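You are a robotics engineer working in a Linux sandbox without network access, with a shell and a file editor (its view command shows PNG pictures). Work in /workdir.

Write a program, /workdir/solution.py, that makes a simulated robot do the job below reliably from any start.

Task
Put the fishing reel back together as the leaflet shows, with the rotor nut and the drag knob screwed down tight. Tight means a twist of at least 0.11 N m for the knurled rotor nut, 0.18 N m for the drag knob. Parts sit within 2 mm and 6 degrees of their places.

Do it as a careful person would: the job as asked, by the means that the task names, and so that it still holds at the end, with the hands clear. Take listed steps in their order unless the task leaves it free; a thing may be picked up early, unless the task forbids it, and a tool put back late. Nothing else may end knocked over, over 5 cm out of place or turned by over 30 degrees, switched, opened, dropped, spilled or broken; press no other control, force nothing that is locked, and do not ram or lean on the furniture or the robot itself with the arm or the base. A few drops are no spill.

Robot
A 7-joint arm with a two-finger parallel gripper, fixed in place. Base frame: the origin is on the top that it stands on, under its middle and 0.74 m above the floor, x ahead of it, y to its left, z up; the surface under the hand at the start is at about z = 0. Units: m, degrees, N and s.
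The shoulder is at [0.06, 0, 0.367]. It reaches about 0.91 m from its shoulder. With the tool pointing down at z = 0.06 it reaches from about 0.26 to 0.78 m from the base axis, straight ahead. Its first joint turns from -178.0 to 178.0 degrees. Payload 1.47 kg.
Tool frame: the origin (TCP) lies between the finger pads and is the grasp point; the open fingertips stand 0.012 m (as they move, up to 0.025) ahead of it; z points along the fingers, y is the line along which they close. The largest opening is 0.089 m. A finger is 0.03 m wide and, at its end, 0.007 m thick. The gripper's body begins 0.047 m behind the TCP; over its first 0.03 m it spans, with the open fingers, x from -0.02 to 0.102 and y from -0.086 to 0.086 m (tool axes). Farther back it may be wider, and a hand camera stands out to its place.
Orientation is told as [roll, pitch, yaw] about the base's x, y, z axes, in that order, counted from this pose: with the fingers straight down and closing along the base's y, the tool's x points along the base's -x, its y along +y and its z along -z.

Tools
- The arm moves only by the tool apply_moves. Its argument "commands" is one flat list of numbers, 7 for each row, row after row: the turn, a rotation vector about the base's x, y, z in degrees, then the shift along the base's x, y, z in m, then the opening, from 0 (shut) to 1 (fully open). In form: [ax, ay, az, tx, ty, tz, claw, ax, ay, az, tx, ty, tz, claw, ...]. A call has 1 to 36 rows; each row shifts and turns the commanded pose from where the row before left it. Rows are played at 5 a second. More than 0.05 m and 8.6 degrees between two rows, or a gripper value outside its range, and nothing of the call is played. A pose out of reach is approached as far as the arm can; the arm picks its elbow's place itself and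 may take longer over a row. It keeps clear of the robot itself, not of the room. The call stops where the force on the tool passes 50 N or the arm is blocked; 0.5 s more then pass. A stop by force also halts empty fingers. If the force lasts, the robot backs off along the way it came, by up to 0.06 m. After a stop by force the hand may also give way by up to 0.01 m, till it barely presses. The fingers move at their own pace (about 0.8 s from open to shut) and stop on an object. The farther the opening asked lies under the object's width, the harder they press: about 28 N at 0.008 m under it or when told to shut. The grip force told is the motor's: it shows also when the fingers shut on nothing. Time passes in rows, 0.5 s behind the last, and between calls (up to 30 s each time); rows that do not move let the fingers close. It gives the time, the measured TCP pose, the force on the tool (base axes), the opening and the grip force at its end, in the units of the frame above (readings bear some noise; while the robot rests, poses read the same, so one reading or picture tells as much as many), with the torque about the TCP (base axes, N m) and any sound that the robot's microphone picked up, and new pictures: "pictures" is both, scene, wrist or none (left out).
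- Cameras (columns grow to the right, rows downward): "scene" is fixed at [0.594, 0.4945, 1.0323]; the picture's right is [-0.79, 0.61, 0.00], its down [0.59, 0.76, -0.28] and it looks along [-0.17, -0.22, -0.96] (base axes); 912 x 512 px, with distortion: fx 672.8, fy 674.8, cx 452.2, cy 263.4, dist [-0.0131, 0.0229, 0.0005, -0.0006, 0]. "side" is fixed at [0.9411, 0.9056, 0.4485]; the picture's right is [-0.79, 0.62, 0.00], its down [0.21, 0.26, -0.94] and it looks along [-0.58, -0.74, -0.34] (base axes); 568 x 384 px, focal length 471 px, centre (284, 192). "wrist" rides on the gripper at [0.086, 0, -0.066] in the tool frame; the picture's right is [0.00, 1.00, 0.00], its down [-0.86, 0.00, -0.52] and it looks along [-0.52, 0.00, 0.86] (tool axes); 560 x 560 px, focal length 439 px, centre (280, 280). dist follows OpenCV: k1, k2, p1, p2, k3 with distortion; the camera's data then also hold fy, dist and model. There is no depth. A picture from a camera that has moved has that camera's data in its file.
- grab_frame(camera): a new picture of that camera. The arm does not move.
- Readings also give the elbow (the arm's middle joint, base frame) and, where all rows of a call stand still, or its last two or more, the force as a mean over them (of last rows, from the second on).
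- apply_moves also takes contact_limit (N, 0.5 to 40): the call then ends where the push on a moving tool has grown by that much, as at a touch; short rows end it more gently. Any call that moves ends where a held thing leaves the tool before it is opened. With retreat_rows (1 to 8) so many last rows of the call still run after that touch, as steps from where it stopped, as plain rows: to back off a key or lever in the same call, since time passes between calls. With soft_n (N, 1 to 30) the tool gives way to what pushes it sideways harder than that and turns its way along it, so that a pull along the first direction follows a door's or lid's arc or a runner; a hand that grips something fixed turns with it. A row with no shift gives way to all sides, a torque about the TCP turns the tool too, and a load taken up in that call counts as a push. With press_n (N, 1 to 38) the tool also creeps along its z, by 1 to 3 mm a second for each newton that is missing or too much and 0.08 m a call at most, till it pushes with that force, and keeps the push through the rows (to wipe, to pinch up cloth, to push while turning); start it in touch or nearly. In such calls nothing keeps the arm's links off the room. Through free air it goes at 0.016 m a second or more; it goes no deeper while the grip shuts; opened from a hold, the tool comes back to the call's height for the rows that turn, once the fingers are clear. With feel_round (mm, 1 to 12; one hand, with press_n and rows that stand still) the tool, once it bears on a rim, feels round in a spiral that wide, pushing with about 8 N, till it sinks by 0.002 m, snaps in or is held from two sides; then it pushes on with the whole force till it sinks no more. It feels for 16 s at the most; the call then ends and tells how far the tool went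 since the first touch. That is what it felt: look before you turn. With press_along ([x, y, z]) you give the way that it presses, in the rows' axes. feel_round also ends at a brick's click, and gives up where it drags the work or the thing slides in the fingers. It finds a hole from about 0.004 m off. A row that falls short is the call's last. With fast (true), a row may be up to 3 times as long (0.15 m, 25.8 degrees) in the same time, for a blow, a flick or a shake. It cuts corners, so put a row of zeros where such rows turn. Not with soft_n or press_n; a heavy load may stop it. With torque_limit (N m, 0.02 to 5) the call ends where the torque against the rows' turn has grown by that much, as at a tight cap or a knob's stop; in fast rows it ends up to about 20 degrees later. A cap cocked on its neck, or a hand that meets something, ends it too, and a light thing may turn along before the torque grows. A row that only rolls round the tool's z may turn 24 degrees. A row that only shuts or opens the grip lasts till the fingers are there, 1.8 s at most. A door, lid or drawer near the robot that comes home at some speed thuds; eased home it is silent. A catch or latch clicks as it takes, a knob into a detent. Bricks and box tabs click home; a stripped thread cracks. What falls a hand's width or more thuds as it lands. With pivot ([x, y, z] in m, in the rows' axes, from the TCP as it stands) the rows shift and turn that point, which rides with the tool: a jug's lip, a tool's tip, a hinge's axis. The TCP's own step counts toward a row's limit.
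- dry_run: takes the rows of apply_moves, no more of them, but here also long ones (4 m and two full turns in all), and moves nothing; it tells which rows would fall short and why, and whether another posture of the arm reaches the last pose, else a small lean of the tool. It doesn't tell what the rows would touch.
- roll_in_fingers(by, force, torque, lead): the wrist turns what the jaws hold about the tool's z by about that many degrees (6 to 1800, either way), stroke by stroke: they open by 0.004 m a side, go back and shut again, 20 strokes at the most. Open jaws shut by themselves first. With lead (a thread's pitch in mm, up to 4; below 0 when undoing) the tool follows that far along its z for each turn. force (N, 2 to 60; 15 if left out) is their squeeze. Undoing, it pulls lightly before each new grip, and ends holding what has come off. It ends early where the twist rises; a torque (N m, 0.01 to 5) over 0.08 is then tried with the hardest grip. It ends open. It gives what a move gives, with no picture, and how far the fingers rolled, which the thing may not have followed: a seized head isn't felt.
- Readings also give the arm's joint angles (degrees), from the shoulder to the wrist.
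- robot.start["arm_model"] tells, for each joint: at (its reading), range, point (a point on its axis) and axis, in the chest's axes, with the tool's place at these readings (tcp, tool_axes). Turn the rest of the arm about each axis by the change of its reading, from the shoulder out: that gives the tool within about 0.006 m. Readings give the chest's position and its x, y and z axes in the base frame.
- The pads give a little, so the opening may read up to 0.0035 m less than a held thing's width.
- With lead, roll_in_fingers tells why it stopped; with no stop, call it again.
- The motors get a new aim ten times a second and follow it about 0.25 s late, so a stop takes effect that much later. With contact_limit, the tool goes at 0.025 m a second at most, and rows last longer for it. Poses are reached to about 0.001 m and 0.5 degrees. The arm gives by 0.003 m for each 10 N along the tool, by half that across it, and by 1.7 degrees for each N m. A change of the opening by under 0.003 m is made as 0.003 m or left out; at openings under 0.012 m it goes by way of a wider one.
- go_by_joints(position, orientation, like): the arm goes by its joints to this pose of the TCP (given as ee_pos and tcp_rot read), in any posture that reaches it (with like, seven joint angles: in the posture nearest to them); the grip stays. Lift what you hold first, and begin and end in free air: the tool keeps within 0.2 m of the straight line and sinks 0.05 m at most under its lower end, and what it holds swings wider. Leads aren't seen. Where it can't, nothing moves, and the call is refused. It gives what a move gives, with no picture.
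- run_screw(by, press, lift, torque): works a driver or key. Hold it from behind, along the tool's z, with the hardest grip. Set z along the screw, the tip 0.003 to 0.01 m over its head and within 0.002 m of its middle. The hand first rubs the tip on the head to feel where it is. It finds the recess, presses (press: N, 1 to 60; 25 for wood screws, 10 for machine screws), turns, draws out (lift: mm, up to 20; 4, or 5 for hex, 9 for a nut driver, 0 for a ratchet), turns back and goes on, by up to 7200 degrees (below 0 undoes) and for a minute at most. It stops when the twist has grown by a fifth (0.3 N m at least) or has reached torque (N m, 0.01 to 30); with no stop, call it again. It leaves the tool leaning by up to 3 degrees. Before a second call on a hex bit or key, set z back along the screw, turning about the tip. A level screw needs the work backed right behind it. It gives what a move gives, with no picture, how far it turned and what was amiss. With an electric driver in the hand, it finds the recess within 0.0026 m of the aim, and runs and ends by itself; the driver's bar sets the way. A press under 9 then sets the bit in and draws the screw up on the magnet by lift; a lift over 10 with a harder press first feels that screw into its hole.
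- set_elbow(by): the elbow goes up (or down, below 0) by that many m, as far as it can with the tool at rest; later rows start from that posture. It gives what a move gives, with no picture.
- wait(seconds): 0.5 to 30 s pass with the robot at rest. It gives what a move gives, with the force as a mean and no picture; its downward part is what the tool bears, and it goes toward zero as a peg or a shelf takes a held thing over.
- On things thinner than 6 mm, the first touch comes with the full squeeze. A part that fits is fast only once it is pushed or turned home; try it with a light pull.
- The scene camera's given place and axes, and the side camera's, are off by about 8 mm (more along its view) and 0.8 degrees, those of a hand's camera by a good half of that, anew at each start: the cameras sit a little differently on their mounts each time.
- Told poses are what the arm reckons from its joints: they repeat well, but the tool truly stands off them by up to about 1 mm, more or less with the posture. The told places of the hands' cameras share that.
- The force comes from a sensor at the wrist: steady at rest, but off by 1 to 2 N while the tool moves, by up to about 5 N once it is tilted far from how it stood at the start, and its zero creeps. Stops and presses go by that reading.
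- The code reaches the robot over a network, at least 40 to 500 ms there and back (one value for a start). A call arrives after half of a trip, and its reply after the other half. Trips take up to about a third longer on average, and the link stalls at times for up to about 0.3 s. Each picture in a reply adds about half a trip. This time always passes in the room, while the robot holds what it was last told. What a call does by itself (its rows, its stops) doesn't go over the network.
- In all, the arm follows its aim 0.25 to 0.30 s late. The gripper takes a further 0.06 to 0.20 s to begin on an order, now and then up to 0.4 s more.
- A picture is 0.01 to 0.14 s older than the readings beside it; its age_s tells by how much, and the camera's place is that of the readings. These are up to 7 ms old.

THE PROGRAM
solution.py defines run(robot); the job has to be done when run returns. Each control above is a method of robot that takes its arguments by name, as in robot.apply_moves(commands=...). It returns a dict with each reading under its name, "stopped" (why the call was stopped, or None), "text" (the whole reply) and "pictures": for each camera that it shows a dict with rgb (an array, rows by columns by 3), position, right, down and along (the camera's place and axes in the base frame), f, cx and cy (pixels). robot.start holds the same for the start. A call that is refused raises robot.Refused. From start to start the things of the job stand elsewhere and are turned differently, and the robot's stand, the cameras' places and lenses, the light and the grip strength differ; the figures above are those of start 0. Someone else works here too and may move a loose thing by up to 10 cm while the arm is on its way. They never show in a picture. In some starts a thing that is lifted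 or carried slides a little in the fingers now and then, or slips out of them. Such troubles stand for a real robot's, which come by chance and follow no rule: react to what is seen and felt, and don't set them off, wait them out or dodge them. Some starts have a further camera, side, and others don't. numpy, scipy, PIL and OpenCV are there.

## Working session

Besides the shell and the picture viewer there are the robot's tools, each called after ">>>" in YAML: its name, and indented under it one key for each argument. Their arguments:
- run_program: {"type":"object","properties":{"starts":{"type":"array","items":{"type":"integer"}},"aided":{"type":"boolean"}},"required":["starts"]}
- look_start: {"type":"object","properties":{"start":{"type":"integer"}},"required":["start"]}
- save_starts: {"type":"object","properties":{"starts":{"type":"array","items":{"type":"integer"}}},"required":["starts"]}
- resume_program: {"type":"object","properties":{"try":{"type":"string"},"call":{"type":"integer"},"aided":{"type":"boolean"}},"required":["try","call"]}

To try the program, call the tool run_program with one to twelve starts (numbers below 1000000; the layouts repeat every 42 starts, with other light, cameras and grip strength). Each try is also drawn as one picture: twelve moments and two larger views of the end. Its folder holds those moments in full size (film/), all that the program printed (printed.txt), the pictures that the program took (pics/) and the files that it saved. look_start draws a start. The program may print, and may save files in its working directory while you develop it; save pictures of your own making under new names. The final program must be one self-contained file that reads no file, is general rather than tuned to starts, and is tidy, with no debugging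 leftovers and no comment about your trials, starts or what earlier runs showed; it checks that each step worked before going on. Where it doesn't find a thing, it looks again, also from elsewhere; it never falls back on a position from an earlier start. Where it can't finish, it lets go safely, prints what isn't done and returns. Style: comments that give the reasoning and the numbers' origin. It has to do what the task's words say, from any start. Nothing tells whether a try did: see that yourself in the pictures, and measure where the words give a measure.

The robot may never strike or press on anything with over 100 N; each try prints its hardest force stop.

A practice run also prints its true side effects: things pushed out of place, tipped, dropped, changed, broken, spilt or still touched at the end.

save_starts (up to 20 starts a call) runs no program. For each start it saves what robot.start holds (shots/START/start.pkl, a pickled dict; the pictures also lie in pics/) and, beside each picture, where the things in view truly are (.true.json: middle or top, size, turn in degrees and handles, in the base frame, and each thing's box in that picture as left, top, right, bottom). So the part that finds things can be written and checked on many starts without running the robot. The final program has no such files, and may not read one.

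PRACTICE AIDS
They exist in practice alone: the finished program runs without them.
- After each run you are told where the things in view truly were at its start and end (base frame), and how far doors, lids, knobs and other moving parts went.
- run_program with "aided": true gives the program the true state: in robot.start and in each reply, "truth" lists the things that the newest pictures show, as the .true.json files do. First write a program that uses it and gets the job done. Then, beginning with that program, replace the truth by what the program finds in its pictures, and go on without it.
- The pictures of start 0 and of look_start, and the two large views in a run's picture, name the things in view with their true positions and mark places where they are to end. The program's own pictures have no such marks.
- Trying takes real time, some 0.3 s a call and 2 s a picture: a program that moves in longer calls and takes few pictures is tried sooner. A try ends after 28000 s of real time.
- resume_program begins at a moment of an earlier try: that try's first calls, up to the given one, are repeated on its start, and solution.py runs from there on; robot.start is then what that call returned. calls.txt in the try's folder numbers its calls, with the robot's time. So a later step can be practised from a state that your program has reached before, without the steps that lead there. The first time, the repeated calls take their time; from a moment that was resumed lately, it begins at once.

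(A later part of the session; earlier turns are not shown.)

```bash
cd /workdir && cat src/30_vision.py src/35_edges.py
```

```text
# ------------------------------------------------------------------ pictures

# Each colour as (middle, spread) of a pixel's lightness, redness and blueness: logarithms
# against the bench's own green, which takes out the light and the camera's colour cast.
COLOURS = {
    'green': ((-0.15, 0.00, 0.00), (0.45, 0.035, 0.05)),
    'white': ((0.35, 0.16, 0.11), (0.30, 0.04, 0.05)),
    'steel': ((0.05, 0.18, 0.12), (0.50, 0.05, 0.06)),
    'plate': ((-0.62, 0.12, 0.18), (0.22, 0.04, 0.05)),
    'black': ((-1.30, 0.13, 0.14), (0.25, 0.05, 0.07)),
    'blue': ((-0.85, -0.07, 0.45), (0.45, 0.07, 0.13)),
    'gold': ((-0.60, 0.36, -0.66), (0.55, 0.10, 0.17)),
    'wood': ((-0.50, 0.43, -0.20), (0.35, 0.06, 0.07)),
    'red': ((-0.42, 0.85, 0.02), (0.35, 0.13, 0.08))}


class View:
    """A picture with its camera. mount corrects the camera's told place; screens
    are things known to stand in front of the lens, such as the fingers."""

    def __init__(self, picture, mount=Pose(), screens=()):
        self.f = np.array([picture['f'], picture.get('fy', picture['f'])], float)
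        self.c = np.array([picture['cx'], picture['cy']], float) - 0.5
        rgb = np.ascontiguousarray(picture['rgb'])
        if picture.get('dist') is not None:
            K = np.array([[self.f[0], 0, self.c[0]], [0, self.f[1], self.c[1]], [0, 0, 1]])
            rgb = cv2.undistort(rgb, K, np.array(picture['dist'], float))
        self.rgb = np.float32(rgb)
        self.size = np.array(rgb.shape[1::-1])
        axes = np.array([picture['right'], picture['down'], picture['along']]).T
        self.told = Pose(picture['position'], Rotation.from_matrix(axes).as_matrix())
        self.camera = self.told @ mount
        self.screens = list(screens)
        self.tones, self.tints = None, {}

    def project(self, points):
        local = self.camera.into(points)
        return local[..., :2] / np.maximum(local[..., 2:], 1e-3) * self.f + self.c

    def rays(self, pixels):
        ways = np.c_[(pixels - self.c) / self.f, np.ones(len(pixels))] @ self.camera.R.T
        return ways / np.linalg.norm(ways, axis=1)[:, None]

    def on_level(self, pixel, z):
        """Where a pixel's ray comes down to height z."""
        way = self.rays(pixel[None])[0]
        return self.camera.p + way * (z - self.camera.p[2]) / min(way[2], -1e-3)

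    def inside(self, pixels, border=0):
        return ((pixels >= border) & (pixels <= self.size - 1 - border)).all(-1)

    def tint(self, colour, pixels):
        """How well these pixels fit a colour, from 0 to 1."""
        if self.tones is None:
            logs = np.log(cv2.GaussianBlur(self.rgb, (0, 0), 0.7) + 10)
            r, g, b = logs[::4, ::4].reshape(-1, 3).T
            bench = (g - r > 0.08) & (g > b) & (g > 4)
            logs -= np.median([r[bench], g[bench], b[bench]], axis=1) if bench.sum() > 100 else (4.8, 5.0, 4.85)
            self.tones = np.dstack([logs.mean(2), logs[..., 0] - logs[..., 1], logs[..., 2] - logs[..., 1]])
        if colour not in self.tints:
            middle, spread = np.float32(COLOURS[colour])
            self.tints[colour] = 1 / (1 + (((self.tones - middle) / spread) ** 2).sum(2) ** 2 / 36)
        return read(self.tints[colour], pixels)


def read(image, pixels):
    return cv2.remap(image, np.float32(pixels), None, cv2.INTER_LINEAR)


def square_grid(reach, count):
    steps = np.linspace(-reach, reach, count)
    return np.stack(np.meshgrid(steps, steps), -1).reshape(-1, 2)


# ------------------------------------------------------------------ finding things by colour

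def match(view, model, pose, around, reach=0.0):
    """Slide a model up to reach from pose, keeping its height, to where the picture shows its
    colours best, and those of the things around it outside its outline. Gives (score, pose)."""
    eye, middle = view.camera.p, pose.out(model.middle)
    depth = view.camera.into(middle)[2]
    if depth < 0.03:
        return 0.0, pose
    centre, scale, count = view.project(middle), view.f[0] / depth, 36
    pixels = centre + square_grid(1.3 * (model.radius + 3 * MM) * scale, count)
    ways = view.rays(pixels)
    own, colour = first_hit([(model, pose)], eye, ways)
    other, other_colour = first_hit(around + ON_BENCH, eye, ways)
    outline = np.isfinite(own).reshape(count, count)
    rim = ndimage.binary_dilation(outline, iterations=4) & ~ndimage.binary_dilation(outline)
    free = np.isinf(first_hit(view.screens, eye, ways)[0]) & view.inside(pixels)
    body, rim = free & (own < other), free & rim.ravel()
    if body.sum() < 0.25 * outline.sum() or body.sum() < 8:
        return 0.0, pose
    shifts = square_grid(reach * scale, 11 if reach else 1)
    total, weights = np.zeros(len(shifts)), 0.0
    for part, colours in ((body, colour), (rim, other_colour)):
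        for name in set(colours[part]) - {''}:
            group = pixels[part & (colours == name)]
            total += len(group) ** 0.7 * np.log(view.tint(name, group + shifts[:, None]).mean(1) + 0.03)
            weights += len(group) ** 0.7
    best = np.argmax(total - 1e-3 * np.linalg.norm(shifts, axis=1))
    score = np.exp(total[best] / weights) * (body.sum() / outline.sum()) ** 0.25
    return float(score), pose.shifted(view.on_level(centre + shifts[best], middle[2]) - middle)


def best_match(view, model, pose, around, reach, swing=180):
    """match over the headings within swing degrees of the pose's; coarse, then fine."""
    swing = min(swing, model.period_at(pose) / 2)
    for step, span in ((15, swing), (4, min(swing, 12)), (1.5, min(swing, 3))):
        turned = [pose.turned(about_z(by), model.middle) for by in step * np.arange(-(span // step), span // step + 1)]
        score, pose = max((match(view, model, p, around, reach) for p in turned), key=lambda m: m[0])
        reach /= 2.5
        if score < 0.2:
            break
    return score, pose


def evidence(view, model, pose, around):
    """How much better the picture's colours fit with a thing in it than without, from -1 to 1."""
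    eye, middle, others = view.camera.p, pose.out(model.middle), around + view.screens + ON_BENCH
    pixels = view.project(middle) + square_grid(model.radius * view.f[0] / norm(middle - eye), 36)
    pixels = pixels[view.inside(pixels)]
    sights = [first_hit(things, eye, view.rays(pixels))[1] for things in (others + [(model, pose)], others)]
    differ = (sights[0] != sights[1]) & (sights[0] != '') & (sights[1] != '')
    fits = [sum(view.tint(name, pixels[None, differ & (sight == name)]).sum() for name in set(sight[differ])) for sight in sights]
    return (fits[0] - fits[1]) / max(1, differ.sum())


def patches(view, model, centre, reach, around, most):
    """The middles (pixels) of patches of a thing's own colour and about its size, best first, from a
    map of centre's level within reach of it. The things around must not explain a patch, but
    should explain most of what lies round it, which rules out the floor and the leaflet's drawings."""
    size = min(model.radius, 0.04)
    count = 2 * int(reach / (size / 4)) + 1
    pixels = view.project(centre + np.c_[square_grid(reach, count), np.zeros(count ** 2)])
    inside, expected = view.inside(pixels), np.full(count ** 2, '', 'U5')
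    expected[inside] = first_hit(around + view.screens + ON_BENCH, view.camera.p, view.rays(pixels[inside]))[1]
    grid, expected = pixels.reshape(count, count, 2), expected.reshape(count, count)
    explained = np.full((count, count), 0.3, np.float32)
    for name in set(expected.ravel()) - {''}:
        explained = np.where(expected == name, view.tint(name, grid), explained)
    own = view.tint(model.colour, grid) * (1 - explained)
    patch = cv2.GaussianBlur(own, (0, 0), 2) - cv2.GaussianBlur(own, (0, 0), 6)
    explained, away = cv2.GaussianBlur(explained, (0, 0), 1.5), 7 * model.radius / size
    sides = [ndimage.shift(explained, away * about_z(by)[0, :2], order=0, cval=0.3) for by in range(0, 360, 45)]
    patch *= np.minimum(1, 2 * np.sort(sides, axis=0)[2:4].mean(0) + 0.05)
    peaks = np.flatnonzero((patch == ndimage.maximum_filter(patch, 7)) & (patch > 0.015))
    return pixels[peaks[np.argsort(-patch.ravel()[peaks])[:most]]]


def search(view, model, centre, reach, around, most=5, fallen=False):
    """Likely poses of a thing within reach of centre: (score, pose), best first. It stands
    upright on the bench, unless it has fallen: then it may lie any way up on any flat top."""
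    turns = [np.eye(3)] + [about_y(tilt) @ about_z(-side) for tilt, side in (LYING[model] if fallen else ())]
    found = []
    for pixel in patches(view, model, centre, reach, around, most):
        for R, level in itertools.product(turns, LEVELS if fallen else (0.0,)):
            middle = view.on_level(pixel, level - ((model.corners - model.middle) @ R[2]).min())
            if 0 < gap(around + ON_BENCH, np.array([[*middle[:2], level + 0.5 * MM]])) < 4 * MM:
                found.append(best_match(view, model, Pose(middle - R @ model.middle, R), around, 0.5 * model.radius))
    return sorted(found, key=lambda m: -m[0])


def find_leaflet(views, reel):
    """The leaflet stands behind the rod stub: try its lower and side edges on a grid of poses
    there, for white paper just inside them and none just outside."""
    frame = LEAFLET.solids[0].frame
    edges = [((0, y), (1, 0)) for y in np.linspace(-0.2, 0.2, 15)]
    edges += [((-x, 0.21 * side), (0, side)) for x in np.linspace(0.01, 0.3, 12) for side in (-1, 1)]
    at, outward = (np.c_[part, np.zeros(len(edges))] for part in zip(*edges))
    shifts = (square_grid(0.2, 67) - (0.3, 0))
    shifts = np.c_[shifts, np.zeros(len(shifts))][shifts[:, 0] > -0.32]
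    best = (-1.0, None)
    for yaw in range(-27, 28, 2):
        turned = reel @ upright((0, 0, 0), yaw)
        inner, outer = ((turned @ frame).out(at + by * outward) + (shifts @ reel.R.T)[:, None] for by in (-0.007, 0.007))
        score = sum((view.tint('white', view.project(inner)) * view.inside(view.project(outer))
                     * (1 - view.tint('white', view.project(outer)))).mean(1) for view in views)
        if score.max() > best[0]:
            best = (score.max(), Pose(reel.out(shifts[score.argmax()]), turned.R))
    return best[1]


# ------------------------------------------------------------------ measuring things by their edges

def outline(view, model, pose, around):
    """The model's edge points that the camera should see: places, pixels and the edges' normals there."""
    eye = view.camera.p
    points, ways = map(np.vstack, zip(*(solid.edges(pose.into(eye)) for solid in model.solids)))
    points, ways = pose.out(points), ways @ pose.R.T
    far = np.linalg.norm(points - eye, axis=1)
    sights = (points - eye) / far[:, None]
    pixels = view.project(points)
    seen = view.inside(pixels, 6) & (first_hit([(model, pose)] + around + view.screens, eye, sights)[0] > far - MM)
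    points, pixels = points[seen], pixels[seen]
    along = view.project(points + 0.1 * MM * ways[seen]) - pixels
    return points, pixels, along[:, ::-1] * (1, -1) / (np.linalg.norm(along, axis=1)[:, None] + 1e-9)


def contrast(view, pixels, normals, offsets):
    """Change of colour over one pixel across the edges, at these offsets (half a pixel apart) from them.
    It is taken against the local brightness, so that dark things count too; grain alone gives about 1."""
    offsets = np.r_[offsets[0] - 0.5, offsets, offsets[-1] + 0.5]
    across = pixels[:, None] + offsets[:, None] * normals[:, None]
    along = (normals[:, ::-1] * (1, -1))[:, None]
    profile = sum(cv2.remap(view.rgb, np.float32(across + k * along), None, cv2.INTER_CUBIC,
                            borderMode=cv2.BORDER_REPLICATE) for k in (-2, -1, 0, 1, 2)) / 5
    change = np.linalg.norm(profile[:, 2:] - profile[:, :-2], axis=2)
    return change / (1.5 + 0.02 * profile.mean((1, 2))[:, None])


def snap(view, model, pose, around, reach, turns=(0,)):
    """Shift a pose by up to reach pixels, and turn it, to where its whole outline lies on edges.
    Gives (score, pose)."""
    middle = pose.out(model.middle)
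    shifts, offsets = square_grid(reach, 2 * reach + 1), np.arange(-1.5 * reach, 1.5 * reach + 0.1, 0.5)
    best = (0.0, pose)
    for by in turns:
        turned = pose.turned(about_z(by), model.middle)
        _, pixels, normals = outline(view, model, turned, around)
        if len(pixels) < 8:
            continue
        strength = np.tanh(ndimage.maximum_filter1d(contrast(view, pixels, normals, offsets), 3) / 6)
        column = np.rint(2 * (normals @ shifts.T - offsets[0])).astype(int)
        score = np.take_along_axis(strength, column, 1).mean(0) - 0.002 * np.linalg.norm(shifts, axis=1)
        if score.max() > best[0]:
            moved = view.on_level(view.project(middle) + shifts[score.argmax()], middle[2])
            best = (score.max(), turned.shifted(moved - middle))
    return best


def edge_pairs(view, model, pose, around, reach):
    """Pair the model's edge points (own frame) with the picture's edges within reach pixels; with normals and weights."""
    points, pixels, normals = outline(view, model, pose, around)
    if not len(points):
        return points, pixels, normals, np.zeros(0)
    offsets = np.arange(-reach - 0.5, reach + 0.6, 0.5)
    strength = contrast(view, pixels, normals, offsets)
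    before, here, after = strength[:, :-2], strength[:, 1:-1], strength[:, 2:]
    peaks = here * ((here >= before) & (here > after))
    pick = np.arange(len(points)), np.argmax(np.sqrt(peaks) * np.exp(-(offsets[1:-1] / reach) ** 2), axis=1)
    between = np.clip(0.5 * (before - after)[pick] / ((before - 2 * here + after)[pick] - 1e-6), -1, 1)
    found = pixels + (offsets[1:-1][pick[1]] + 0.5 * between)[:, None] * normals
    return pose.into(points), found, normals, np.clip((peaks[pick] - 1.2) / 3, 0, 1)


def fit(views, model, pose, around, play, axes=np.eye(3), starts=None, mount=None):
    """Least-squares fit of a pose to the edges in some views. play says how far it may be off along
    and about axes (mm, degrees); starts are the poses that each view by itself suggests. With mount,
    the hand camera's seat is fitted as well. Gives the pose, the share of edges met, and the mount."""
    units = np.repeat([MM, np.radians(1)], 3)
    spread = np.r_[units * play, units * np.repeat([5, 0.6], 3) * (mount is not None)] + 1e-9
    so_far, starts, misses = np.zeros(12), starts or [pose] * len(views), np.zeros(0)
    for reach in (5, 3, 2, 1.5):
        pairs = [edge_pairs(view, model, start, around, reach) for view, start in zip(views, starts)]
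        weights = np.concatenate([pair[3] for pair in pairs])
        if len(weights) < 8:
            return pose, 0.0, mount
        for tolerance in (4 * reach, reach / 2, reach / 4, reach / 4):
            middle, rows, misses = pose.out(model.middle), [], []
            for view, (own, found, normals, _) in zip(views, pairs):
                points = pose.out(own)
                local = view.camera.into(points)
                slope = normals * view.f / local[:, 2:]
                slope = np.c_[slope, -(slope * local[:, :2]).sum(1) / local[:, 2]]
                outer = slope @ view.camera.R.T
                rows.append(np.c_[outer @ axes, np.cross(points - middle, outer) @ axes, -slope, np.cross(slope, local)])
                misses.append(((found - view.project(points)) * normals).sum(1))
            rows, misses = np.vstack(rows) * spread, np.concatenate(misses)
            trust = weights / (1 + (misses / tolerance) ** 2)
            step = np.linalg.solve(rows.T * trust @ rows + np.eye(12), rows.T @ (trust * misses) - so_far)
            so_far += step
            step = step * spread
            pose = pose.turned(turn(axes @ step[3:6]), model.middle).shifted(axes @ step[:3])
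            if mount is not None:
                mount = mount @ Pose(step[6:9], turn(step[9:]))
                for view in views:
                    view.camera = view.told @ mount
        starts = [pose] * len(views)
    return pose, float(np.mean((np.abs(misses) < 1) & (weights > 0.3))), mount


def merit(views, model, pose, around, share):
    """How sure a fit is: the mean of the colours' score and the share of edges met. A thing
    that is there gives 0.7 to 1, a shadow or another thing 0.55 at most."""
    return (np.mean([match(view, model, pose, around)[0] for view in views]) + share) / 2


def measure(view, model, pose, around, reach):
    """Shift and turn a thing, on its level, to where one picture shows it: (merit, pose).
    Glare can fool the colours, so the edges are also tried from the given pose."""
    period, found = model.period_at(pose), []
    turns = np.arange(-90, 90, 4) if period == 180 else np.arange(-6, 7, 2) if period else (0,)
    for start in (pose, best_match(view, model, pose, around, reach, swing=12)[1]):
        start = snap(view, model, start, around, 6, turns)[1]
        fitted, share, _ = fit([view], model, start, around, (4, 4, 0, 0, 0, 4 * bool(period)))
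        found.append((merit([view], model, fitted, around, share), fitted))
    return max(found, key=lambda m: m[0])


def locate(views, model, guess, around):
    """The pose of a fallen thing from pictures taken from different sides: (merit, pose).
    It lies as the guess has it, or else leans on something, at any height."""
    starts = [measure(view, model, guess, around, 0.015)[1] for view in views]
    pose, share, _ = fit(views, model, starts[-1], around, (5, 5, 0.3, 0, 0, 6 * bool(model.period_at(guess))), starts=starts)
    found = [(merit(views, model, pose, around, share), pose)]
    snaps = [snap(view, model, Pose(start.p, pose.R), around, 4) for view, start in zip(views, starts)]
    for step, axis in itertools.product((14, 7), np.eye(3)):
        tipped = [[snap(view, model, start.turned(turn(axis * np.radians(by)), model.middle), around, 4)
                   for view, (_, start) in zip(views, snaps)] for by in (-step, step)]
        snaps = max([snaps] + tipped, key=lambda pair: sum(score for score, _ in pair))
    pose, share, _ = fit(views, model, snaps[-1][1], around, (8,) * 6, starts=[start for _, start in snaps])
    found.append((merit(views, model, pose, around, share) - 0.04, pose))
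    return max(found, key=lambda m: m[0])


def in_hand(view, model, pose, around, tool):
    """The pose of a part between the pads. One picture tells little along its line of sight, so that is settled
    by what is likely: the part lies about as it was taken (the more the hand leant, the farther the pads
    may have pushed it along), or else it has slid, more likely down than up, and tipped a little."""
    astray, tries = min(1.4, 0.3 + 0.04 * (180 - tool.tilt)), []     # mm
    for down, tip in itertools.product(np.arange(-6, 13, 1.5), (0, -3, 3, -7, 7, -12, 12)):
        guess = pose.turned(turn(tool.R[:, 1] * np.radians(tip)), model.middle).raised(-down * MM)
        score, snapped = snap(view, model, snap(view, model, guess, around, int(1 + 12 * astray))[1], around, 2)
        slid = bool(down or tip)
        doubt = 0.04 * slid + 0.02 * (down < 0) + 0.004 * abs(tip) + 0.003 * (norm(snapped.p - guess.p) / MM / astray) ** 2
        tries.append((score - doubt, slid, guess, snapped))
    _, slid, guess, snapped = max(tries, key=lambda t: t[0])
    play = (astray, 0.15, 1.5 if slid else 0.15, 0, slid, bool(model.period))
    seen, share, _ = fit([view], model, guess, around, play, about_z(heading(tool.R[:, 1]) - 90), [snapped])
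    return seen if share > 0.4 else pose
```

```bash
cd /workdir && cat src/40_arm.py src/50_plan.py
```

```text
# ------------------------------------------------------------------ the arm and its hand

FULL = 0.0889                               # widest opening
DOWN = np.diag([-1.0, 1.0, -1.0])           # the tool's axes when it reads [0, 0, 0]
LENS = np.array([0.086, 0.0, -0.066])       # the hand camera's place and line of sight in the tool's frame
SIGHT = np.array([-0.517, 0.0, 0.856])


class Trouble(Exception):
    """A step didn't work out; the job looks again and may try once more."""


class Stuck(Trouble):
    """A trouble that another try would not mend."""


def tool_at(p, yaw, lean=0.0):
    """The tool, pointing down. The camera looks toward the heading yaw, the fingers close
    across it, and lean tips them about their closing line toward the camera's side."""
    return Pose(p, about_z(yaw) @ about_y(lean) @ DOWN)


def yaw_of(tool):
    return heading(tool.R[:, 1]) - 90.0


def fingertip(opening):
    """How far the fingertips stand ahead of the TCP: they swing on 55 mm links, 12 mm ahead when open."""
    across = 0.035465 - (FULL - opening) / 2
    return np.sqrt(0.055 ** 2 - across ** 2) - 0.03004


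@functools.lru_cache
def hand_balls(opening):
    """The hand as balls in the tool's frame: (centres, radii). The fingertips' corners are exact."""
    half, tip = opening / 2 / MM, fingertip(opening) / MM
    finger = [(x, half + y, tip, 0) for x in (-15.5, -8, 0, 8, 15.5) for y in (0, 7)]
    finger += [(x, half + 3.5, tip - z, 3.5) for x in (-12, -6, 0, 6, 12) for z in (4, 11, 18, 26, 35)]
    finger += [(x, half + 10, tip - z, 4) for x in (-5, 5) for z in (15, 23, 31, 39)]
    finger += [(0, half + y, tip - z, 10) for y, z in ((8, 46), (20, 58), (32, 74), (32, 88))]
    finger += [(0, 24, -75, 28), (0, 15, -105, 36), (0, 15, -135, 38), (0, 50, -165, 18)]       # the body
    finger += [(x, y, -87, 5) for x in (-53, -43) for y in (4.5, 13.5)] + [(-46, 7, -104, 16)]   # the box on its back
    balls = np.array(finger + [(x, -y, z, r) for x, y, z, r in finger]
                     + [(0, 0, -170, 45), (0, 0, -205, 48), (90, 0, -75, 21), (72, 0, -92, 15), (54, 0, -108, 15)])
    return balls[:, :3] * MM, balls[:, 3] * MM


def finger_screen(opening):
    """The fingers as the hand camera sees them, a little too big."""
    half, tip = opening / 2 / MM, fingertip(opening) / MM
    return Model('fingers', 'black', (0, 0, -20), 110, 0, [
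        Block(x, (side * (half + y0), side * (half + y1)), (tip - z0, tip - z1), 'black') for side in (-1, 1)
        for x, y0, y1, z0, z1 in (((-16.5, 16.5), -0.5, 9, 42, -1), ((-11, 11), 7, 16, 45, 8), ((-10, 10), 0, 45, 80, 38))])


class Arm:
    """Moves and readings. Rows are steps from the last commanded pose, so that pose (aim) is
    kept here; stepping from the measured one would add the joints' scatter each time."""

    def __init__(self, robot):
        self.robot, self.reading = robot, robot.start
        self.aim, self.opening = self.pose, FULL
        chain, chest = robot.start['arm_model'], np.array(robot.start['chest position'])
        self.zero, self.limits = np.array(chain['at']), np.array(chain['range'])
        self.points, self.axes = np.array(chain['point']) + chest, np.array(chain['axis'])
        self.axes /= np.linalg.norm(self.axes, axis=1)[:, None]
        self.tool = Pose(chain['tcp'] + chest, Rotation.from_matrix(np.array(chain['tool_axes']).T).as_matrix())
        self.foot = self.points[0] * (1, 1, 0)

    @property
    def pose(self):
        R = Rotation.from_euler('xyz', self.reading['tcp_rot'], degrees=True).as_matrix()
        return Pose(self.reading['ee_pos'], R @ DOWN)

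    @property
    def width(self):
        return self.reading['gripper_width']

    @property
    def joints(self):
        return np.array(self.reading['joint angles'])

    def easy_yaw(self, p):
        """The yaw at which the last joint stands in the middle of its range."""
        return heading(p - self.foot) + 180.0

    def twist(self, tool):
        return wrap(yaw_of(tool) - self.easy_yaw(tool.p))

    def in_reach(self, origin, axes):
        """A quick test before posture: the sixth joint, 0.247 m behind the TCP and 0.076 m
        to its side, has to come within 0.645 m of the shoulder."""
        to_wrist = origin - 0.247 * axes[:, 2] - self.points[1] * UP - self.foot
        along = to_wrist @ axes[:, 2]
        return np.hypot(along, np.sqrt(to_wrist @ to_wrist - along ** 2) - 0.076) < 0.645

    def chain(self, joints):
        """The tool's pose, and a point on and the direction of each joint's axis."""
        link, points, axes = Pose(), [], []
        for point, axis, by in zip(self.points, self.axes, np.radians(joints - self.zero)):
            points.append(link.out(point))
            axes.append(link.R @ axis)
            R = turn(axis * by)
            link = link @ Pose(point - R @ point, R)
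        return link @ self.tool, np.array(points), np.array(axes)

    def solve(self, tool, joints, free, spare):
        """Move the free joints by the least that brings the tool to a pose, as the robot itself does. None unless
        they keep spare degrees off their ends and off the full stretch, where the fourth stands at 23."""
        for _ in range(25):
            now, points, axes = self.chain(joints)
            miss = np.r_[tool.p - now.p, 0.3 * rotvec_of(tool.R @ now.R.T)]
            if norm(miss) < 0.3 * MM:
                inside = (joints > self.limits[:, 0] + spare).all() and (joints < self.limits[:, 1] - spare).all()
                return joints if inside and joints[3] > 29 + 2 * spare else None
            slope = np.vstack([np.cross(axes, now.p - points).T, 0.3 * axes.T]) * free
            step = np.degrees(slope.T @ np.linalg.solve(slope @ slope.T + 1e-4 * np.eye(6), miss))
            joints = joints + step * min(1.0, 25 / np.abs(step).max())
        return None

    def posture(self, tool, spare=4):
        """Joint angles for a pose with the elbow up and the wrist well off a flip (the fifth at 90), or None."""
        guess = np.array([heading(tool.p - self.foot), 20, 0, 110, 0, 50, -self.twist(tool)])
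        joints = self.solve(tool, guess, np.arange(7) != 2, spare)
        return joints if joints is not None and abs(joints[4]) < 80 - 3 * spare else None

    def link_balls(self, joints):
        """The forearm and the wrist as balls."""
        points = self.chain(joints)[1]
        return np.vstack([np.linspace(points[3], points[4], 7), points[6]]), np.array([0.075] * 6 + [0.06] * 2)

    def line(self, start, goal, step, turn_step=8.0):
        """Poses on the straight way to goal. The tool's tilt, and its turn about itself, change evenly
        as seen from the arm's own plane: so the last joint goes the way round that it can."""
        def attitude(tool):
            R = about_z(-self.easy_yaw(tool.p)) @ tool.R @ DOWN
            tilt = np.cross(UP, R[:, 2])
            tilt *= np.arctan2(norm(tilt), R[2, 2]) / (norm(tilt) + 1e-12)
            return np.r_[tilt, heading(turn(-tilt) @ R[:, 0])]

        first, last = attitude(start), attitude(goal)
        count = max(1, int(np.ceil(norm(goal.p - start.p) / step)))
        while True:
            poses = [Pose(p, about_z(self.easy_yaw(p)) @ turn(now[:3]) @ about_z(now[3]) @ DOWN) for p, now
                     in zip(np.linspace(start.p, goal.p, count + 1), np.linspace(first, last, count + 1))]
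            most = max(np.degrees(norm(rotvec_of(b.R @ a.R.T))) for a, b in zip(poses, poses[1:]))
            if most <= turn_step:
                return poses[1:]
            count = max(count + 1, int(count * most / turn_step))

    def play(self, poses, pictures=None, **options):
        """Go through these poses, one to a row. Gives why the arm stopped early, or None."""
        for first in range(0, len(poses), 36):
            path, rows = [self.aim], []
            for pose in poses[first:first + 36]:
                # The robot rounds each row, so what is rounded off goes into the next one.
                spin = np.degrees(rotvec_of(pose.R @ path[-1].R.T)).round(2)
                shift = (pose.p - path[-1].p).round(4)
                rows.append([*spin, *shift, self.opening / FULL])
                path.append(Pose(path[-1].p + shift, turn(np.radians(spin)) @ path[-1].R))
            if pictures and first + 36 >= len(poses):
                options['pictures'] = pictures
            self.reading = self.robot.apply_moves(commands=[float(x) for row in rows for x in row], **options)
            now, stopped = self.pose, self.reading['stopped']
            self.aim = self.reached(path, now) if stopped else path[-1]
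            if norm(now.p - self.aim.p) > 3 * MM or norm(rotvec_of(now.R @ self.aim.R.T)) > 0.04:
                self.aim = now
                return stopped or 'the arm fell short'
            if stopped:
                return stopped
        return None

    @staticmethod
    def reached(path, now):
        """The point of a path where a stopped call has left the commanded pose: the one nearest to the tool."""
        def step(a, b):
            return np.r_[b.p - a.p, 0.1 * rotvec_of(b.R @ a.R.T)]

        spots = []
        for a, b in zip(path, path[1:]):
            way = step(a, b)
            way *= np.clip(step(a, now) @ way / (way @ way + 1e-12), 0, 1)
            spots.append(Pose(a.p + way[:3], turn(10 * way[3:]) @ a.R))
        return min(spots, key=lambda spot: norm(step(spot, now)))

    @staticmethod
    def must(stopped):
        """For moves that nothing should stop."""
        if stopped:
            raise Trouble(stopped)

    def move(self, goal, step=0.03, **options):
        return self.play(self.line(self.aim, goal, step), **options)

    def set_jaws(self, opening):
        self.opening = float(np.clip(opening, 0.0, FULL))
        return self.play([self.aim] * 2)

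    def swing(self, goal):
        """Go to a pose by the joints, into the posture with the elbow up. An elbow that stands
        far out to the side comes up in stages, else the hand would dip on the way."""
        start, end, origin = self.joints, self.posture(goal), self.pose.p
        count = 1 + int(abs(start[2]) // 40)
        for stage in range(1, count + 1):
            like = start + (end - start) * stage / count
            via = goal
            if stage < count:
                via = tool_at(origin + (goal.p - origin) * stage / count, yaw_of(self.chain(like)[0]))
            angles = Rotation.from_matrix(via.R @ DOWN).as_euler('xyz', degrees=True)
            try:
                self.reading = self.robot.go_by_joints(position=via.p.tolist(), orientation=angles.tolist(),
                                                       like=like.tolist())
            except self.robot.Refused:
                continue
        self.aim = goal if norm(self.pose.p - goal.p) < 3 * MM else self.pose


# ------------------------------------------------------------------ planning

HOVER = 0.11        # this far back from a grasp, the thing is in the middle of the picture, 0.2 m from the lens
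ROOM = 1.5 * MM     # least gap between the hand and other things: three times the arm's scatter
LEANS = range(-40, 73, 8)   # beyond these the camera, or the box on the hand's back, comes down to the bench
FLIP = turn([np.pi, 0, 0])


def hand_gaps(things, origins, axes, opening):
    """The hand's least gap to things, for each of many poses."""
    centres, radii = hand_balls(opening)
    return gaps(things, centres @ np.swapaxes(axes, -1, -2) + np.asarray(origins)[..., None, :], radii).min(-1)


class Grasp:
    """A planned hold on a part at pose. way leads back out from it. With feel, the fingertips
    go down until they touch what the part lies on. A direct grasp can take it on to the shaft."""

    def __init__(self, part, pose, grip, tool, feel):
        self.part, self.pose, self.grip, self.tool, self.feel = part, pose, grip, tool, feel
        self.held = tool.inverse() @ pose
        self.opening, self.way, self.direct = FULL, UP, True

    def follow(self, seen):
        """Move with the part to where a closer look has shown it."""
        spin = about_z(wrap(seen.yaw - self.pose.yaw) if self.grip.yaws else 0.0)
        self.tool = Pose(seen.p + spin @ (self.tool.p - self.pose.p), spin @ self.tool.R)
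        self.pose, self.held, self.way = seen, self.tool.inverse() @ seen, spin @ self.way


class Planner:
    """Chooses grasps and ways among the things whose poses are in places."""

    def __init__(self, arm, places):
        self.arm, self.places = arm, places

    def around(self, *but):
        return [(model, pose) for model, pose in self.places.items() if model not in but]

    def obstacles(self, *but):
        return self.around(*but) + ON_BENCH + [(WALL, self.places[LEAFLET])]

    def passable(self, tool, opening, things, way=np.zeros(3), room=ROOM, spare=4):
        """Whether the arm reaches a pose and can go on by way from there, keeping room from things."""
        steps = np.linspace(0, 1, int(norm(way) / 0.008) + 2)[:, None] * way
        if hand_gaps(things, tool.p + steps, tool.R, opening).min() < room:
            return False
        postures = (self.arm.posture(tool.shifted(step), spare) for step in steps[[0, -1]])
        return all(joints is not None and gap(things, *self.arm.link_balls(joints)) > room for joints in postures)

    def shapes(self, part, pose):
        """The ways to take a part between the pads: (cost, pose, grip, tool's origin, tool's axes, feel).
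        Leaning lengthens the reach; holding the part off the pads' middle gets them past a
        neighbour, or their corner off the bench."""
        for rank, grip in enumerate(GRIPS[part]):
            tip, point = fingertip(grip.width), pose.out(UP * grip.level)
            holds = [(abs(lean) + abs(offset) + 3 * (grip.bites[0] - bite) / MM, lean, offset, bite, False)
                     for lean in LEANS for offset in (0, 5, -5, 8, -8, 11, -11) for bite in grip.bites
                     if abs(offset) + bite / MM * abs(np.sin(np.radians(lean))) < 12.5]
            if grip.level < 2 * MM and pose.tilt < 8:
                # A washer on a flat top needs all the depth there is; no corner may stand more than 0.7 mm lower.
                holds += [(30 + abs(lean) + abs(offset), lean, offset, -0.7 * MM - abs(lean) * 0.08 * MM, True)
                          for lean, offset in [(0, offset) for offset in (0, 5, -5, 8, -8, 11, -11)] + [(8, -11), (-8, 11)]]
            for yaw in grip.yaws or range(0, 360, 15):
                closing = pose.R @ about_z(yaw)[:, 1]
                roll = np.degrees(np.arcsin(np.clip(closing[2], -1, 1)))
                if abs(roll) > 35:
                    continue
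                level = about_z(heading(closing) - 90) @ turn([np.radians(roll), 0, 0])
                axes = {lean: level @ about_y(lean) @ DOWN for lean in LEANS}
                extra = 25 * rank + 1.5 * abs(roll) + abs(wrap(heading(closing) - 90 - self.arm.easy_yaw(point))) / 30
                for cost, lean, offset, bite, feel in holds:
                    yield cost + extra, pose, grip, point - axes[lean] @ (offset * MM, 0, tip - bite), axes[lean], feel

    def grasps(self, part):
        """The grasps at which the hand has room, open and shut: (cost, grasp), cheapest first."""
        pose, things = self.places[part], self.around(part)
        poses = [pose, pose.turned(pose.R @ FLIP @ pose.R.T, part.middle)] if part in TWO_SIDED else [pose]
        shapes = [shape for lying in poses if lying.tilt < 125 or part not in TWO_SIDED
                  for shape in self.shapes(part, lying) if self.arm.in_reach(shape[3], shape[4])]
        shapes.sort(key=lambda shape: shape[0])
        middle, queue, order = pose.out(part.middle), [], itertools.count()
        for first in range(0, len(shapes), 300):
            for grip in GRIPS[part]:
                batch = [shape for shape in shapes[first:first + 300] if shape[2] is grip]
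                if not batch:
                    continue
                costs, lyings, _, origins, axes, feels = map(np.array, zip(*batch))
                sights = origins + axes @ (LENS - HOVER * UP) - middle
                far = np.linalg.norm(sights, axis=1)
                costs = costs + 15 * (first_hit(things, middle, sights / far[:, None])[0] < far)
                shut = hand_gaps(things + ON_BENCH, origins, axes, grip.width)
                for slack, extra in ((grip.slack, 0), (2.5 * MM, 6)):
                    opening = min(FULL, grip.width + 2 * slack)
                    room = hand_gaps(things, origins, axes, opening)
                    fits = np.minimum.reduce([room, shut, hand_gaps([(part, pose)] + ON_BENCH, origins, axes, opening)]) >= ROOM
                    for i in np.flatnonzero(fits):
                        grasp = Grasp(part, lyings[i], grip, Pose(origins[i], axes[i]), feels[i])
                        grasp.opening = opening
                        heapq.heappush(queue, (costs[i] + extra + 4 * max(0.0, 4 - room[i] / MM), next(order), grasp))
            while queue and (first + 300 >= len(shapes) or queue[0][0] <= shapes[first + 300][0]):
                yield heapq.heappop(queue)[::2]

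    def find_way(self, grasp):
        """Whether hand and part can get out, along the fingers or else straight up; sets the grasp's way."""
        things, corners = self.obstacles(grasp.part), grasp.pose.out(grasp.part.corners)
        touching = min(0.0, gap(things, corners)) - MM
        for way in (-grasp.tool.R[:, 2], UP):
            if (gap(things, corners + np.arange(0, HOVER, 0.005)[:, None, None] * way) > touching
                    and self.passable(grasp.tool, grasp.opening, self.obstacles(), HOVER * way, MM)):
                grasp.way = way
                return True
        return False

    def grasp(self, part, failed=()):
        """The best direct grasp, or else the one that can lay the part down flattest, or None.
        Grasps much like the tool poses in failed are passed over."""
        fits, others = {}, []
        for cost, grasp in self.grasps(part):
            if any(norm(grasp.tool.p - tool.p) < 0.02 and norm(rotvec_of(grasp.tool.R @ tool.R.T)) < 0.4 for tool in failed):
                continue
            held = grasp.held
            kind = (grasp.grip, *(held.p / MM).round(), *held.R[:, 0 if part is ROTOR else 2].round(2))
            if kind not in fits:
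                fits[kind] = part is REST or self.release(part, grasp.grip, held), self.laid_down(part, grasp.grip, held)[:1]
            direct, laid = fits[kind]
            if direct and self.find_way(grasp):
                return grasp
            others += [(cost / 4 + more, grasp) for more, pose in laid if not direct and pose.tilt < max(20, grasp.pose.tilt - 45)]
        for _, grasp in sorted(others, key=lambda other: other[0]):
            if self.find_way(grasp):
                grasp.direct = False
                return grasp
        return None

    def release(self, part, grip, held, room=ROOM):
        """The pose, on the shaft, at which to let go of a part that lies in the hand as held: on its
        landing, or as near to it as the fingers can follow. None if they can't get it on the shaft."""
        seat, reel, things = SEATS[part], self.places[REEL], self.obstacles(part)
        opening, best = min(FULL, grip.width + 2 * LET_GO), (np.inf, None)
        goals = [upright(reel.p + UP * seat.engaged, reel.yaw + yaw) for yaw in range(0, 360, 360 if part is ROTOR else 15)]
        tools = [goal @ held.inverse() for goal in goals]
        if tools[0].tilt < 120:
            return None
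        rooms = hand_gaps(things, [tool.p for tool in tools], np.array([tool.R for tool in tools]), opening)
        depths = np.arange(0, seat.engaged - seat.landing + 1e-6, 0.5 * MM)
        for i in sorted(np.flatnonzero(rooms >= room), key=lambda i: abs(self.arm.twist(tools[i]))):
            free = np.minimum.accumulate(hand_gaps(things, tools[i].p - depths[:, None] * UP, tools[i].R, opening)) >= room
            depth = depths[free][-1]
            cost = (depths[-1] - depth) / MM + abs(self.arm.twist(tools[i])) / 40
            rise = UP * (TIP + 0.035 - seat.engaged + depth)
            if cost < best[0] and self.passable(tools[i].raised(-depth), opening, things, rise, room):
                best = (cost, goals[i].raised(-depth))
            if best[0] <= abs(self.arm.twist(tools[i])) / 40:
                break
        return best[1]

    @staticmethod
    def laid_down(part, grip, held):
        """The ways to lay a held part on the bench, the fingers leaving it 8 mm over it at most:
        (cost, its pose over the origin for a tool with yaw 0), the flattest first."""
        options = []
        for lean in LEANS:
            tool = tool_at((0, 0, 0), 0, lean)
            pose = tool @ held
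            lowest = pose.out(part.corners)[:, 2].min()
            centres, radii = hand_balls(grip.width)
            drop = max(0.0, lowest + ROOM - (tool.out(centres)[:, 2] - radii).min())
            if drop <= 8 * MM:
                options.append((pose.tilt + 2 * drop / MM, pose.shifted(UP * (drop - lowest) - pose.out(part.middle) * (1, 1, 0))))
        return sorted(options, key=lambda option: option[0])

    def lay_down(self, part, grip, held, spots):
        """Tool poses that lay a held part on a free one of spots: near ones first, but well away from
        the bench's front edge, which lies on the reel's side away from the rod stub."""
        things, reel = self.obstacles(part), self.places[REEL]
        spots = [spot for spot in spots if gap(self.around(part), spot[None], 0.06) > 0]
        spots.sort(key=lambda spot: norm(spot - self.arm.aim.p) + 3 * max(0.0, reel.into(spot)[0] + 0.03))
        for (_, laid), spot in itertools.product(self.laid_down(part, grip, held)[:4], spots):
            for twist in (0, 45, -45, 90, -90, 170):
                tool = upright(spot, self.arm.easy_yaw(spot) + twist) @ laid @ held.inverse()
                if (hand_gaps(self.around(part), tool.p, tool.R, FULL) > 0.012
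                        and self.passable(tool, grip.width, things, UP * HOVER, MM)):
                    yield tool
                    break

    def lookouts(self, point, far):
        """Tool poses from which the hand camera sees a point from so far."""
        things = self.obstacles()
        for lean, twist in itertools.product((20, 0, 40, -20), (0, 60, -60, 120, -120, 170)):
            tool = tool_at((0, 0, 0), self.arm.easy_yaw(point) + twist, lean)
            tool = tool.shifted(point - tool.out(LENS + far * SIGHT))
            sight = (point - tool.out(LENS)) / far
            if (first_hit(things, tool.out(LENS), sight[None])[0][0] > far - 0.012
                    and self.passable(tool, FULL, things, room=0.015, spare=10)):
                yield tool

    def easier(self, tool):
        """The nearest pose that points straight down, well within the arm's reach."""
        out = (tool.p - self.arm.foot) * (1, 1, 0)
        return tool_at(tool.p + out * (np.clip(norm(out), 0.36, 0.6) / norm(out) - 1), yaw_of(tool))

    def route(self, goal, step, load=None):
        """Poses from the present one to goal over the things on the way, or None. load is (model, its
        pose in the tool's frame) for a thing in the hand, which is kept low for as long as it can be."""
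        arm, start = self.arm, self.arm.aim
        centres, radii = hand_balls(max(arm.width, arm.opening))
        things = self.obstacles()
        if load:
            things, corners = self.obstacles(load[0]), load[1].out(load[0].corners)
            centres, radii = np.vstack([centres, corners]), np.r_[radii, np.zeros(len(corners))]
        margin = min([0.015] + [gap(things, end.out(centres), radii) - MM for end in (start, goal)])

        def lowest(tool, floor):
            z = 0.45
            while z > floor:
                spare = gap(things, tool.at_height(z).out(centres), radii) - margin
                if spare < MM:
                    return z
                z -= min(spare, 0.025)
            return floor

        detour = [start, self.easier(start), self.easier(goal), goal]
        best = (-0.02, None)        # the balls that stand for the forearm are bigger than it by about that much
        for corners, floor in itertools.product(([start, goal], detour), (0, 0.2, 0.3)):
            track = [start] + [t for a, b in zip(corners, corners[1:]) for t in arm.line(a, b, 0.6 * step, 7)]
            need = np.array([lowest(t, max(floor, min(start.p[2], goal.p[2]) if load else t.p[2])) for t in track])
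            need[[0, -1]] = np.maximum(need[[0, -1]], (start.p[2], goal.p[2]))
            need = np.minimum(np.maximum.accumulate(need), np.maximum.accumulate(need[::-1])[::-1])     # no dips
            apart = np.abs(np.subtract.outer(range(len(need)), range(len(need))))
            track = [t.at_height(z) for t, z in zip(track, (need - 0.8 * step * apart).max(1))]         # no steps
            path = arm.line(start, track[0], step) + track[1:] + arm.line(track[-1], goal, step)
            joints, room = arm.joints, 0.0
            for tool in path:
                joints = arm.solve(tool, joints, 1, 0) if gap(things, tool.out(centres), radii) >= margin - MM else None
                if joints is None or abs(joints[4]) > 100:
                    break
                room = min(room, gap(things, *arm.link_balls(joints)))
            else:
                if room == 0:
                    return path
                best = max(best, (room, path), key=lambda option: option[0])
        return best[1]
```

```bash
cd /workdir && cat src/55_scout.py
```

```text
# ------------------------------------------------------------------ keeping track of the things

SURE = 0.65         # least merit of a thing seen in one picture
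LIKELY = 0.55       # and of one seen from two sides


class Scout:
    """Looks at the bench and keeps places, the poses of the things on it, up to date."""

    def __init__(self, arm):
        self.arm, self.mount = arm, Pose()
        self.places = {STAND: Pose()}
        self.plan = Planner(arm, self.places)
        self.standing = [REST, SPOOL, ROTOR, KNOB, GEAR, NUT, FIBRE, STEEL]     # those taken to be loose and upright
        self.spots = []                                                         # bare places on the bench

    def look(self):
        arm = self.arm
        arm.play([arm.aim], pictures='wrist')
        view = View(arm.reading['pictures']['wrist'], self.mount, [(finger_screen(arm.width), arm.pose)])
        dev_view(self, view)  #DEV
        return view

    def go(self, goals, load=None):
        """Move through free air to the first of some poses to which there is a way. Gives that pose, or None."""
        if load is None and (np.abs(self.arm.joints[[2, 4]]) > (35, 70)).any():
            self.straighten()
        for goal in itertools.islice(goals, 4):
            path = self.plan.route(goal, 0.02 if load else 0.035, load)
            if path is not None:
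                self.arm.must(self.arm.play(path))
                return goal
        return None

    def straighten(self):
        """The arm picks its elbow's place itself, and that drifts. High over the bench,
        bring it back to the posture that the plans reckon with."""
        arm = self.arm
        high = self.plan.easier(arm.aim).at_height(0.32)
        arm.play(self.plan.route(high, 0.035) or arm.line(arm.aim, arm.aim.at_height(0.32), 0.03))
        arm.swing(high)
        dev('straightened', arm.pose, np.round(arm.reading['joint angles']))  #DEV

    def bearings(self):
        """Headings at which to look for the reel: where the scene camera points, then where
        it seems to show the reel, then to both sides, though not so far as to come near the wall."""
        scene, foot = View(self.arm.robot.start['pictures']['scene']), self.arm.foot
        centre = scene.on_level(scene.c, 0)
        yield heading(centre - foot)
        yield from (heading(pose.p - foot) for score, pose in search(scene, REEL, centre, 0.5, []) if score > 0.5)
        yield from (heading(centre - foot) + side for side in (-20, 20))

    def survey(self):
        """Find the reel, true the hand camera up on it, and note what else those pictures show."""
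        arm = self.arm
        for ahead in self.bearings():
            # Leaning by 30 degrees, the camera looks straight down on 0.6 m of the bench.
            arm.swing(tool_at(arm.foot + about_z(ahead) @ (0.45, 0, 0.4), ahead + 180, 30))
            wide = self.look()
            score, reel = (search(wide, REEL, wide.on_level(wide.c, 0), 0.35, [], most=8) or [(0.0, None)])[0]
            dev('reel', score, reel)  #DEV
            if score > 0.7:
                break
        else:
            raise Stuck('the reel is not to be seen')
        views = self.calibrate(reel)
        wide.camera = wide.told @ self.mount
        self.places[LEAFLET] = find_leaflet([wide] + views[:3], self.places[REEL])
        self.notice(views[:3] + [wide])
        for far, side in itertools.product((0.36, 0.42, 0.48, 0.54, 0.6), range(-90, 91, 6)):
            spot = arm.foot + about_z(side) @ (far, 0, 0)
            pixels = wide.project(spot + np.c_[square_grid(0.06, 7), np.zeros(49)])
            if wide.inside(pixels).all() and wide.tint('green', pixels[None]).mean() > 0.7 and self.in_front(spot):
                self.spots.append(spot)
        dev('spots', len(self.spots))  #DEV

    def calibrate(self, reel):
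        """The camera's told place is some 5 mm and half a degree off. Six pictures of the reel, from
        all round and from two distances, give that error and the shaft's place to about 0.2 mm."""
        arm, views, starts = self.arm, [], []
        for near, twist in ((0, 0), (0, -120), (0, 120), (1, 100), (1, 0), (1, -100)):
            tool = tool_at(reel.p + UP * (TIP + 0.025), arm.easy_yaw(reel.p) + twist)
            if not near:
                tool = tool.shifted(reel.out((-0.02, 0, 0.07)) - tool.out(LENS + 0.28 * SIGHT))
            arm.move(tool, 0.04)
            views.append(self.look())
            pose = best_match(views[-1], REEL, reel, [], 0.015, swing=8)[1]
            pose = snap(views[-1], REEL, pose, [], 7, np.arange(-4, 4.1))[1]
            starts.append(fit(views[-1:], REEL, pose, [], (5, 5, 4, 0.5, 0.5, 3))[0])
            reel = upright(np.mean([start.p for start in starts], 0) * (1, 1, 0), starts[0].yaw)
        reel, share, self.mount = fit(views, REEL, reel, [], (10, 10, 0.5, 0, 0, 5), starts=starts, mount=self.mount)
        dev('calibrated', reel, share, self.mount)  #DEV
        if share < 0.6:
            raise Trouble('the reel does not look as expected')
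        self.places[REEL] = reel
        return views

    def in_front(self, point):
        """Whether a point is neither under the leaflet nor close to the wall."""
        local = self.places[LEAFLET].into(point)
        return local[0] > (0 if abs(local[1]) < 0.21 else -0.15)

    def shows(self, view, model, pose):
        """Whether a thing at this pose would be well in the picture."""
        middle = pose.out(model.middle)
        points = middle + 0.6 * model.radius * CROSS
        far = np.linalg.norm(points - view.camera.p, axis=1)
        hidden = first_hit(self.plan.around(model, FIBRE, STEEL) + view.screens, view.camera.p,
                           (points - view.camera.p) / far[:, None])[0] < far - model.radius
        return view.inside(view.project(points), 8).all() and hidden.sum() <= 1

    def guesses(self, view, model, fallen=False):
        """Where a picture may show a missing thing, best first. A washer that
        hasn't fallen is sought on the rest alone, since a grey one is much like the gear."""
        centre, around = view.on_level(view.c, 0), self.plan.around(model)
        if fallen or model not in (FIBRE, STEEL):
            found = search(view, model, centre, min(0.7, 0.9 * norm(centre - view.camera.p)), around, 6, fallen)
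        else:
            found = [match(view, model, self.places[REST] @ rib, around, 0.005) for rib in RIBS if REST in self.places]
        poses = []
        for score, pose in sorted(found, key=lambda m: -m[0]):
            middle = pose.out(model.middle)
            if (score > 0.3 and gap(around, middle + 0.4 * model.radius * CROSS) > 0 and self.in_front(middle)
                    and all(norm(middle - other.out(model.middle)) > 0.015 for other in poses)):
                poses.append(pose)
        return poses[:3]

    def notice(self, views):
        """Measure the standing things that these pictures should show, forget those that have gone, and
        look for all that are missing."""
        for model in self.standing:
            pose, around = self.places.get(model), self.plan.around(model)
            found = [measure(view, model, pose, around, 0.012) for view in views
                     if pose is not None and self.shows(view, model, pose)]
            if pose is not None and not found:
                continue
            if max([sure for sure, _ in found], default=0) < SURE:
                self.places.pop(model, None)
                found = [measure(view, model, guess, around, 0.005) for view in views for guess in self.guesses(view, model)]
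            sure, pose = max(found, key=lambda m: m[0], default=(0.0, None))
            if sure >= SURE:
                self.places[model] = pose
            dev('notice', model.name, sure, pose)  #DEV

    def doubt(self, part):
        """From now on a part may lie any way up, and one picture no longer settles where."""
        if part in self.standing:
            self.standing.remove(part)

    def examine(self, part, point):
        """Look at a point from two sides, and note how the part lies if it is there."""
        views, around = [], self.plan.around(part)
        for _ in range(2):
            # Lines of sight 30 degrees apart fix the height about as well as the place.
            tools = (tool for tool in self.plan.lookouts(point, 0.21)
                     if all(tool.R @ SIGHT @ view.camera.R[:, 2] < 0.87 for view in views))
            if self.go(tools):
                views.append(self.look())
                found = search(views[-1], part, point, 0.05, around, 2, fallen=True)
                if len(views) == 1 and (not found or found[0][0] < 0.3):
                    return
                if len(views) == 1:
                    point, guesses = found[0][1].out(part.middle), []
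                guesses += [pose for _, pose in found[:4]]
        if views:
            sure, pose = max((locate(views, part, guess, around) for guess in guesses), key=lambda m: m[0])
            dev('examined', part.name, len(views), sure, pose, pose.out(part.middle) * 1000)  #DEV
            if sure >= (LIKELY if len(views) > 1 else SURE):
                self.places[part] = pose.raised(max(0.0, -pose.out(part.corners)[:, 2].min()))
                self.doubt(part)

    def leads(self, part, near):
        """Where to look for a missing part, and from how far: near where it was last, where
        the scene camera suggests it, round the reel, and last all along the bench."""
        arm, reel = self.arm, self.places[REEL]
        yield from ((point, 0.32) for point in near)
        for turn_no in range(2):
            scene = View(arm.robot.grab_frame(camera='scene')['pictures']['scene'])
            if part in (FIBRE, STEEL) and REST not in self.places:
                yield from ((pose.p, 0.25) for pose in self.guesses(scene, REST))
            yield from ((pose.p, 0.25) for pose in self.guesses(scene, part, part not in self.standing or turn_no))
            if turn_no == 0:
                yield from ((reel.out(point), 0.32) for point in ((0, 0.1, 0), (0, -0.1, 0), (0.15, 0, 0)))
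        along = [reel.out((x, y, 0)) for y in (0.3, -0.3, 0.55, -0.55) for x in (-0.1, 0.15)]
        yield from ((point, 0.36) for point in along if 0.22 < norm(point - arm.foot) < 0.9)

    def hunt(self, part, near=()):
        """Find a missing part, however it lies."""
        examined = []
        for point, far in self.leads(part, near):
            dev('hunt', part.name, point * 1000, far)  #DEV
            if not self.go(self.plan.lookouts(point, far)):
                continue
            view = self.look()
            self.notice([view])
            for guess in () if part in self.places else self.guesses(view, part, fallen=True):
                middle = guess.out(part.middle)
                if part not in self.places and all(norm(middle - other) > 0.03 for other in examined):
                    examined.append(middle)
                    self.examine(part, middle)
            if part in self.places:
                return
        raise Stuck(f'the {part.name} is not to be seen')

    def height_on_shaft(self, view, part, expected, yaw):
        """Where on the shaft a picture shows a part: (merit, pose). In doubt, the expected height wins."""
        reel, around, found = self.places[REEL], self.plan.around(part), []
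        turns = np.arange(-90, 90, 4) if part is KNOB else np.arange(-16, 17, 2) if part.period else (0,)
        for z in np.arange(expected, TIP + 3 * MM, 4 * MM):
            pose = upright(reel.p + UP * z, yaw)
            pose = upright(pose.p, snap(view, part, pose, around, 2, turns)[1].yaw)
            pose, share, _ = fit([view], part, pose, around, (0.3, 0.3, 1.5, 0, 0, 4 * bool(part.period)))
            found.append((merit([view], part, pose, around, share) - 0.05 * (z > expected), pose))
        sure, pose = max(found, key=lambda m: m[0])
        dev('on shaft', part.name, np.round([m for m, _ in found[:5]], 2), evidence(view, part, pose, around), sure, pose)  #DEV
        return sure + 0.2 * evidence(view, part, pose, around), pose

    def on_shaft(self, part, expected, yaw):
        """A part's pose on the shaft, or None if it isn't there. Whatever is not as
        expected is looked at again from other sides before it is believed."""
        found = []
        tools = self.plan.lookouts(self.places[REEL].p + UP * (expected + part.corners[:, 2].max()), 0.19)
        while len(found) < 3 and (not found or self.go(itertools.islice(tools, 1, None))):
            found.append(self.height_on_shaft(self.look(), part, expected, yaw))
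            if found[-1][0] >= LIKELY and abs(found[-1][1].p[2] - expected) < 2 * MM:
                return found[-1][1]
        sure, pose = max(found, key=lambda m: m[0])
        return pose if sure >= LIKELY else None
```

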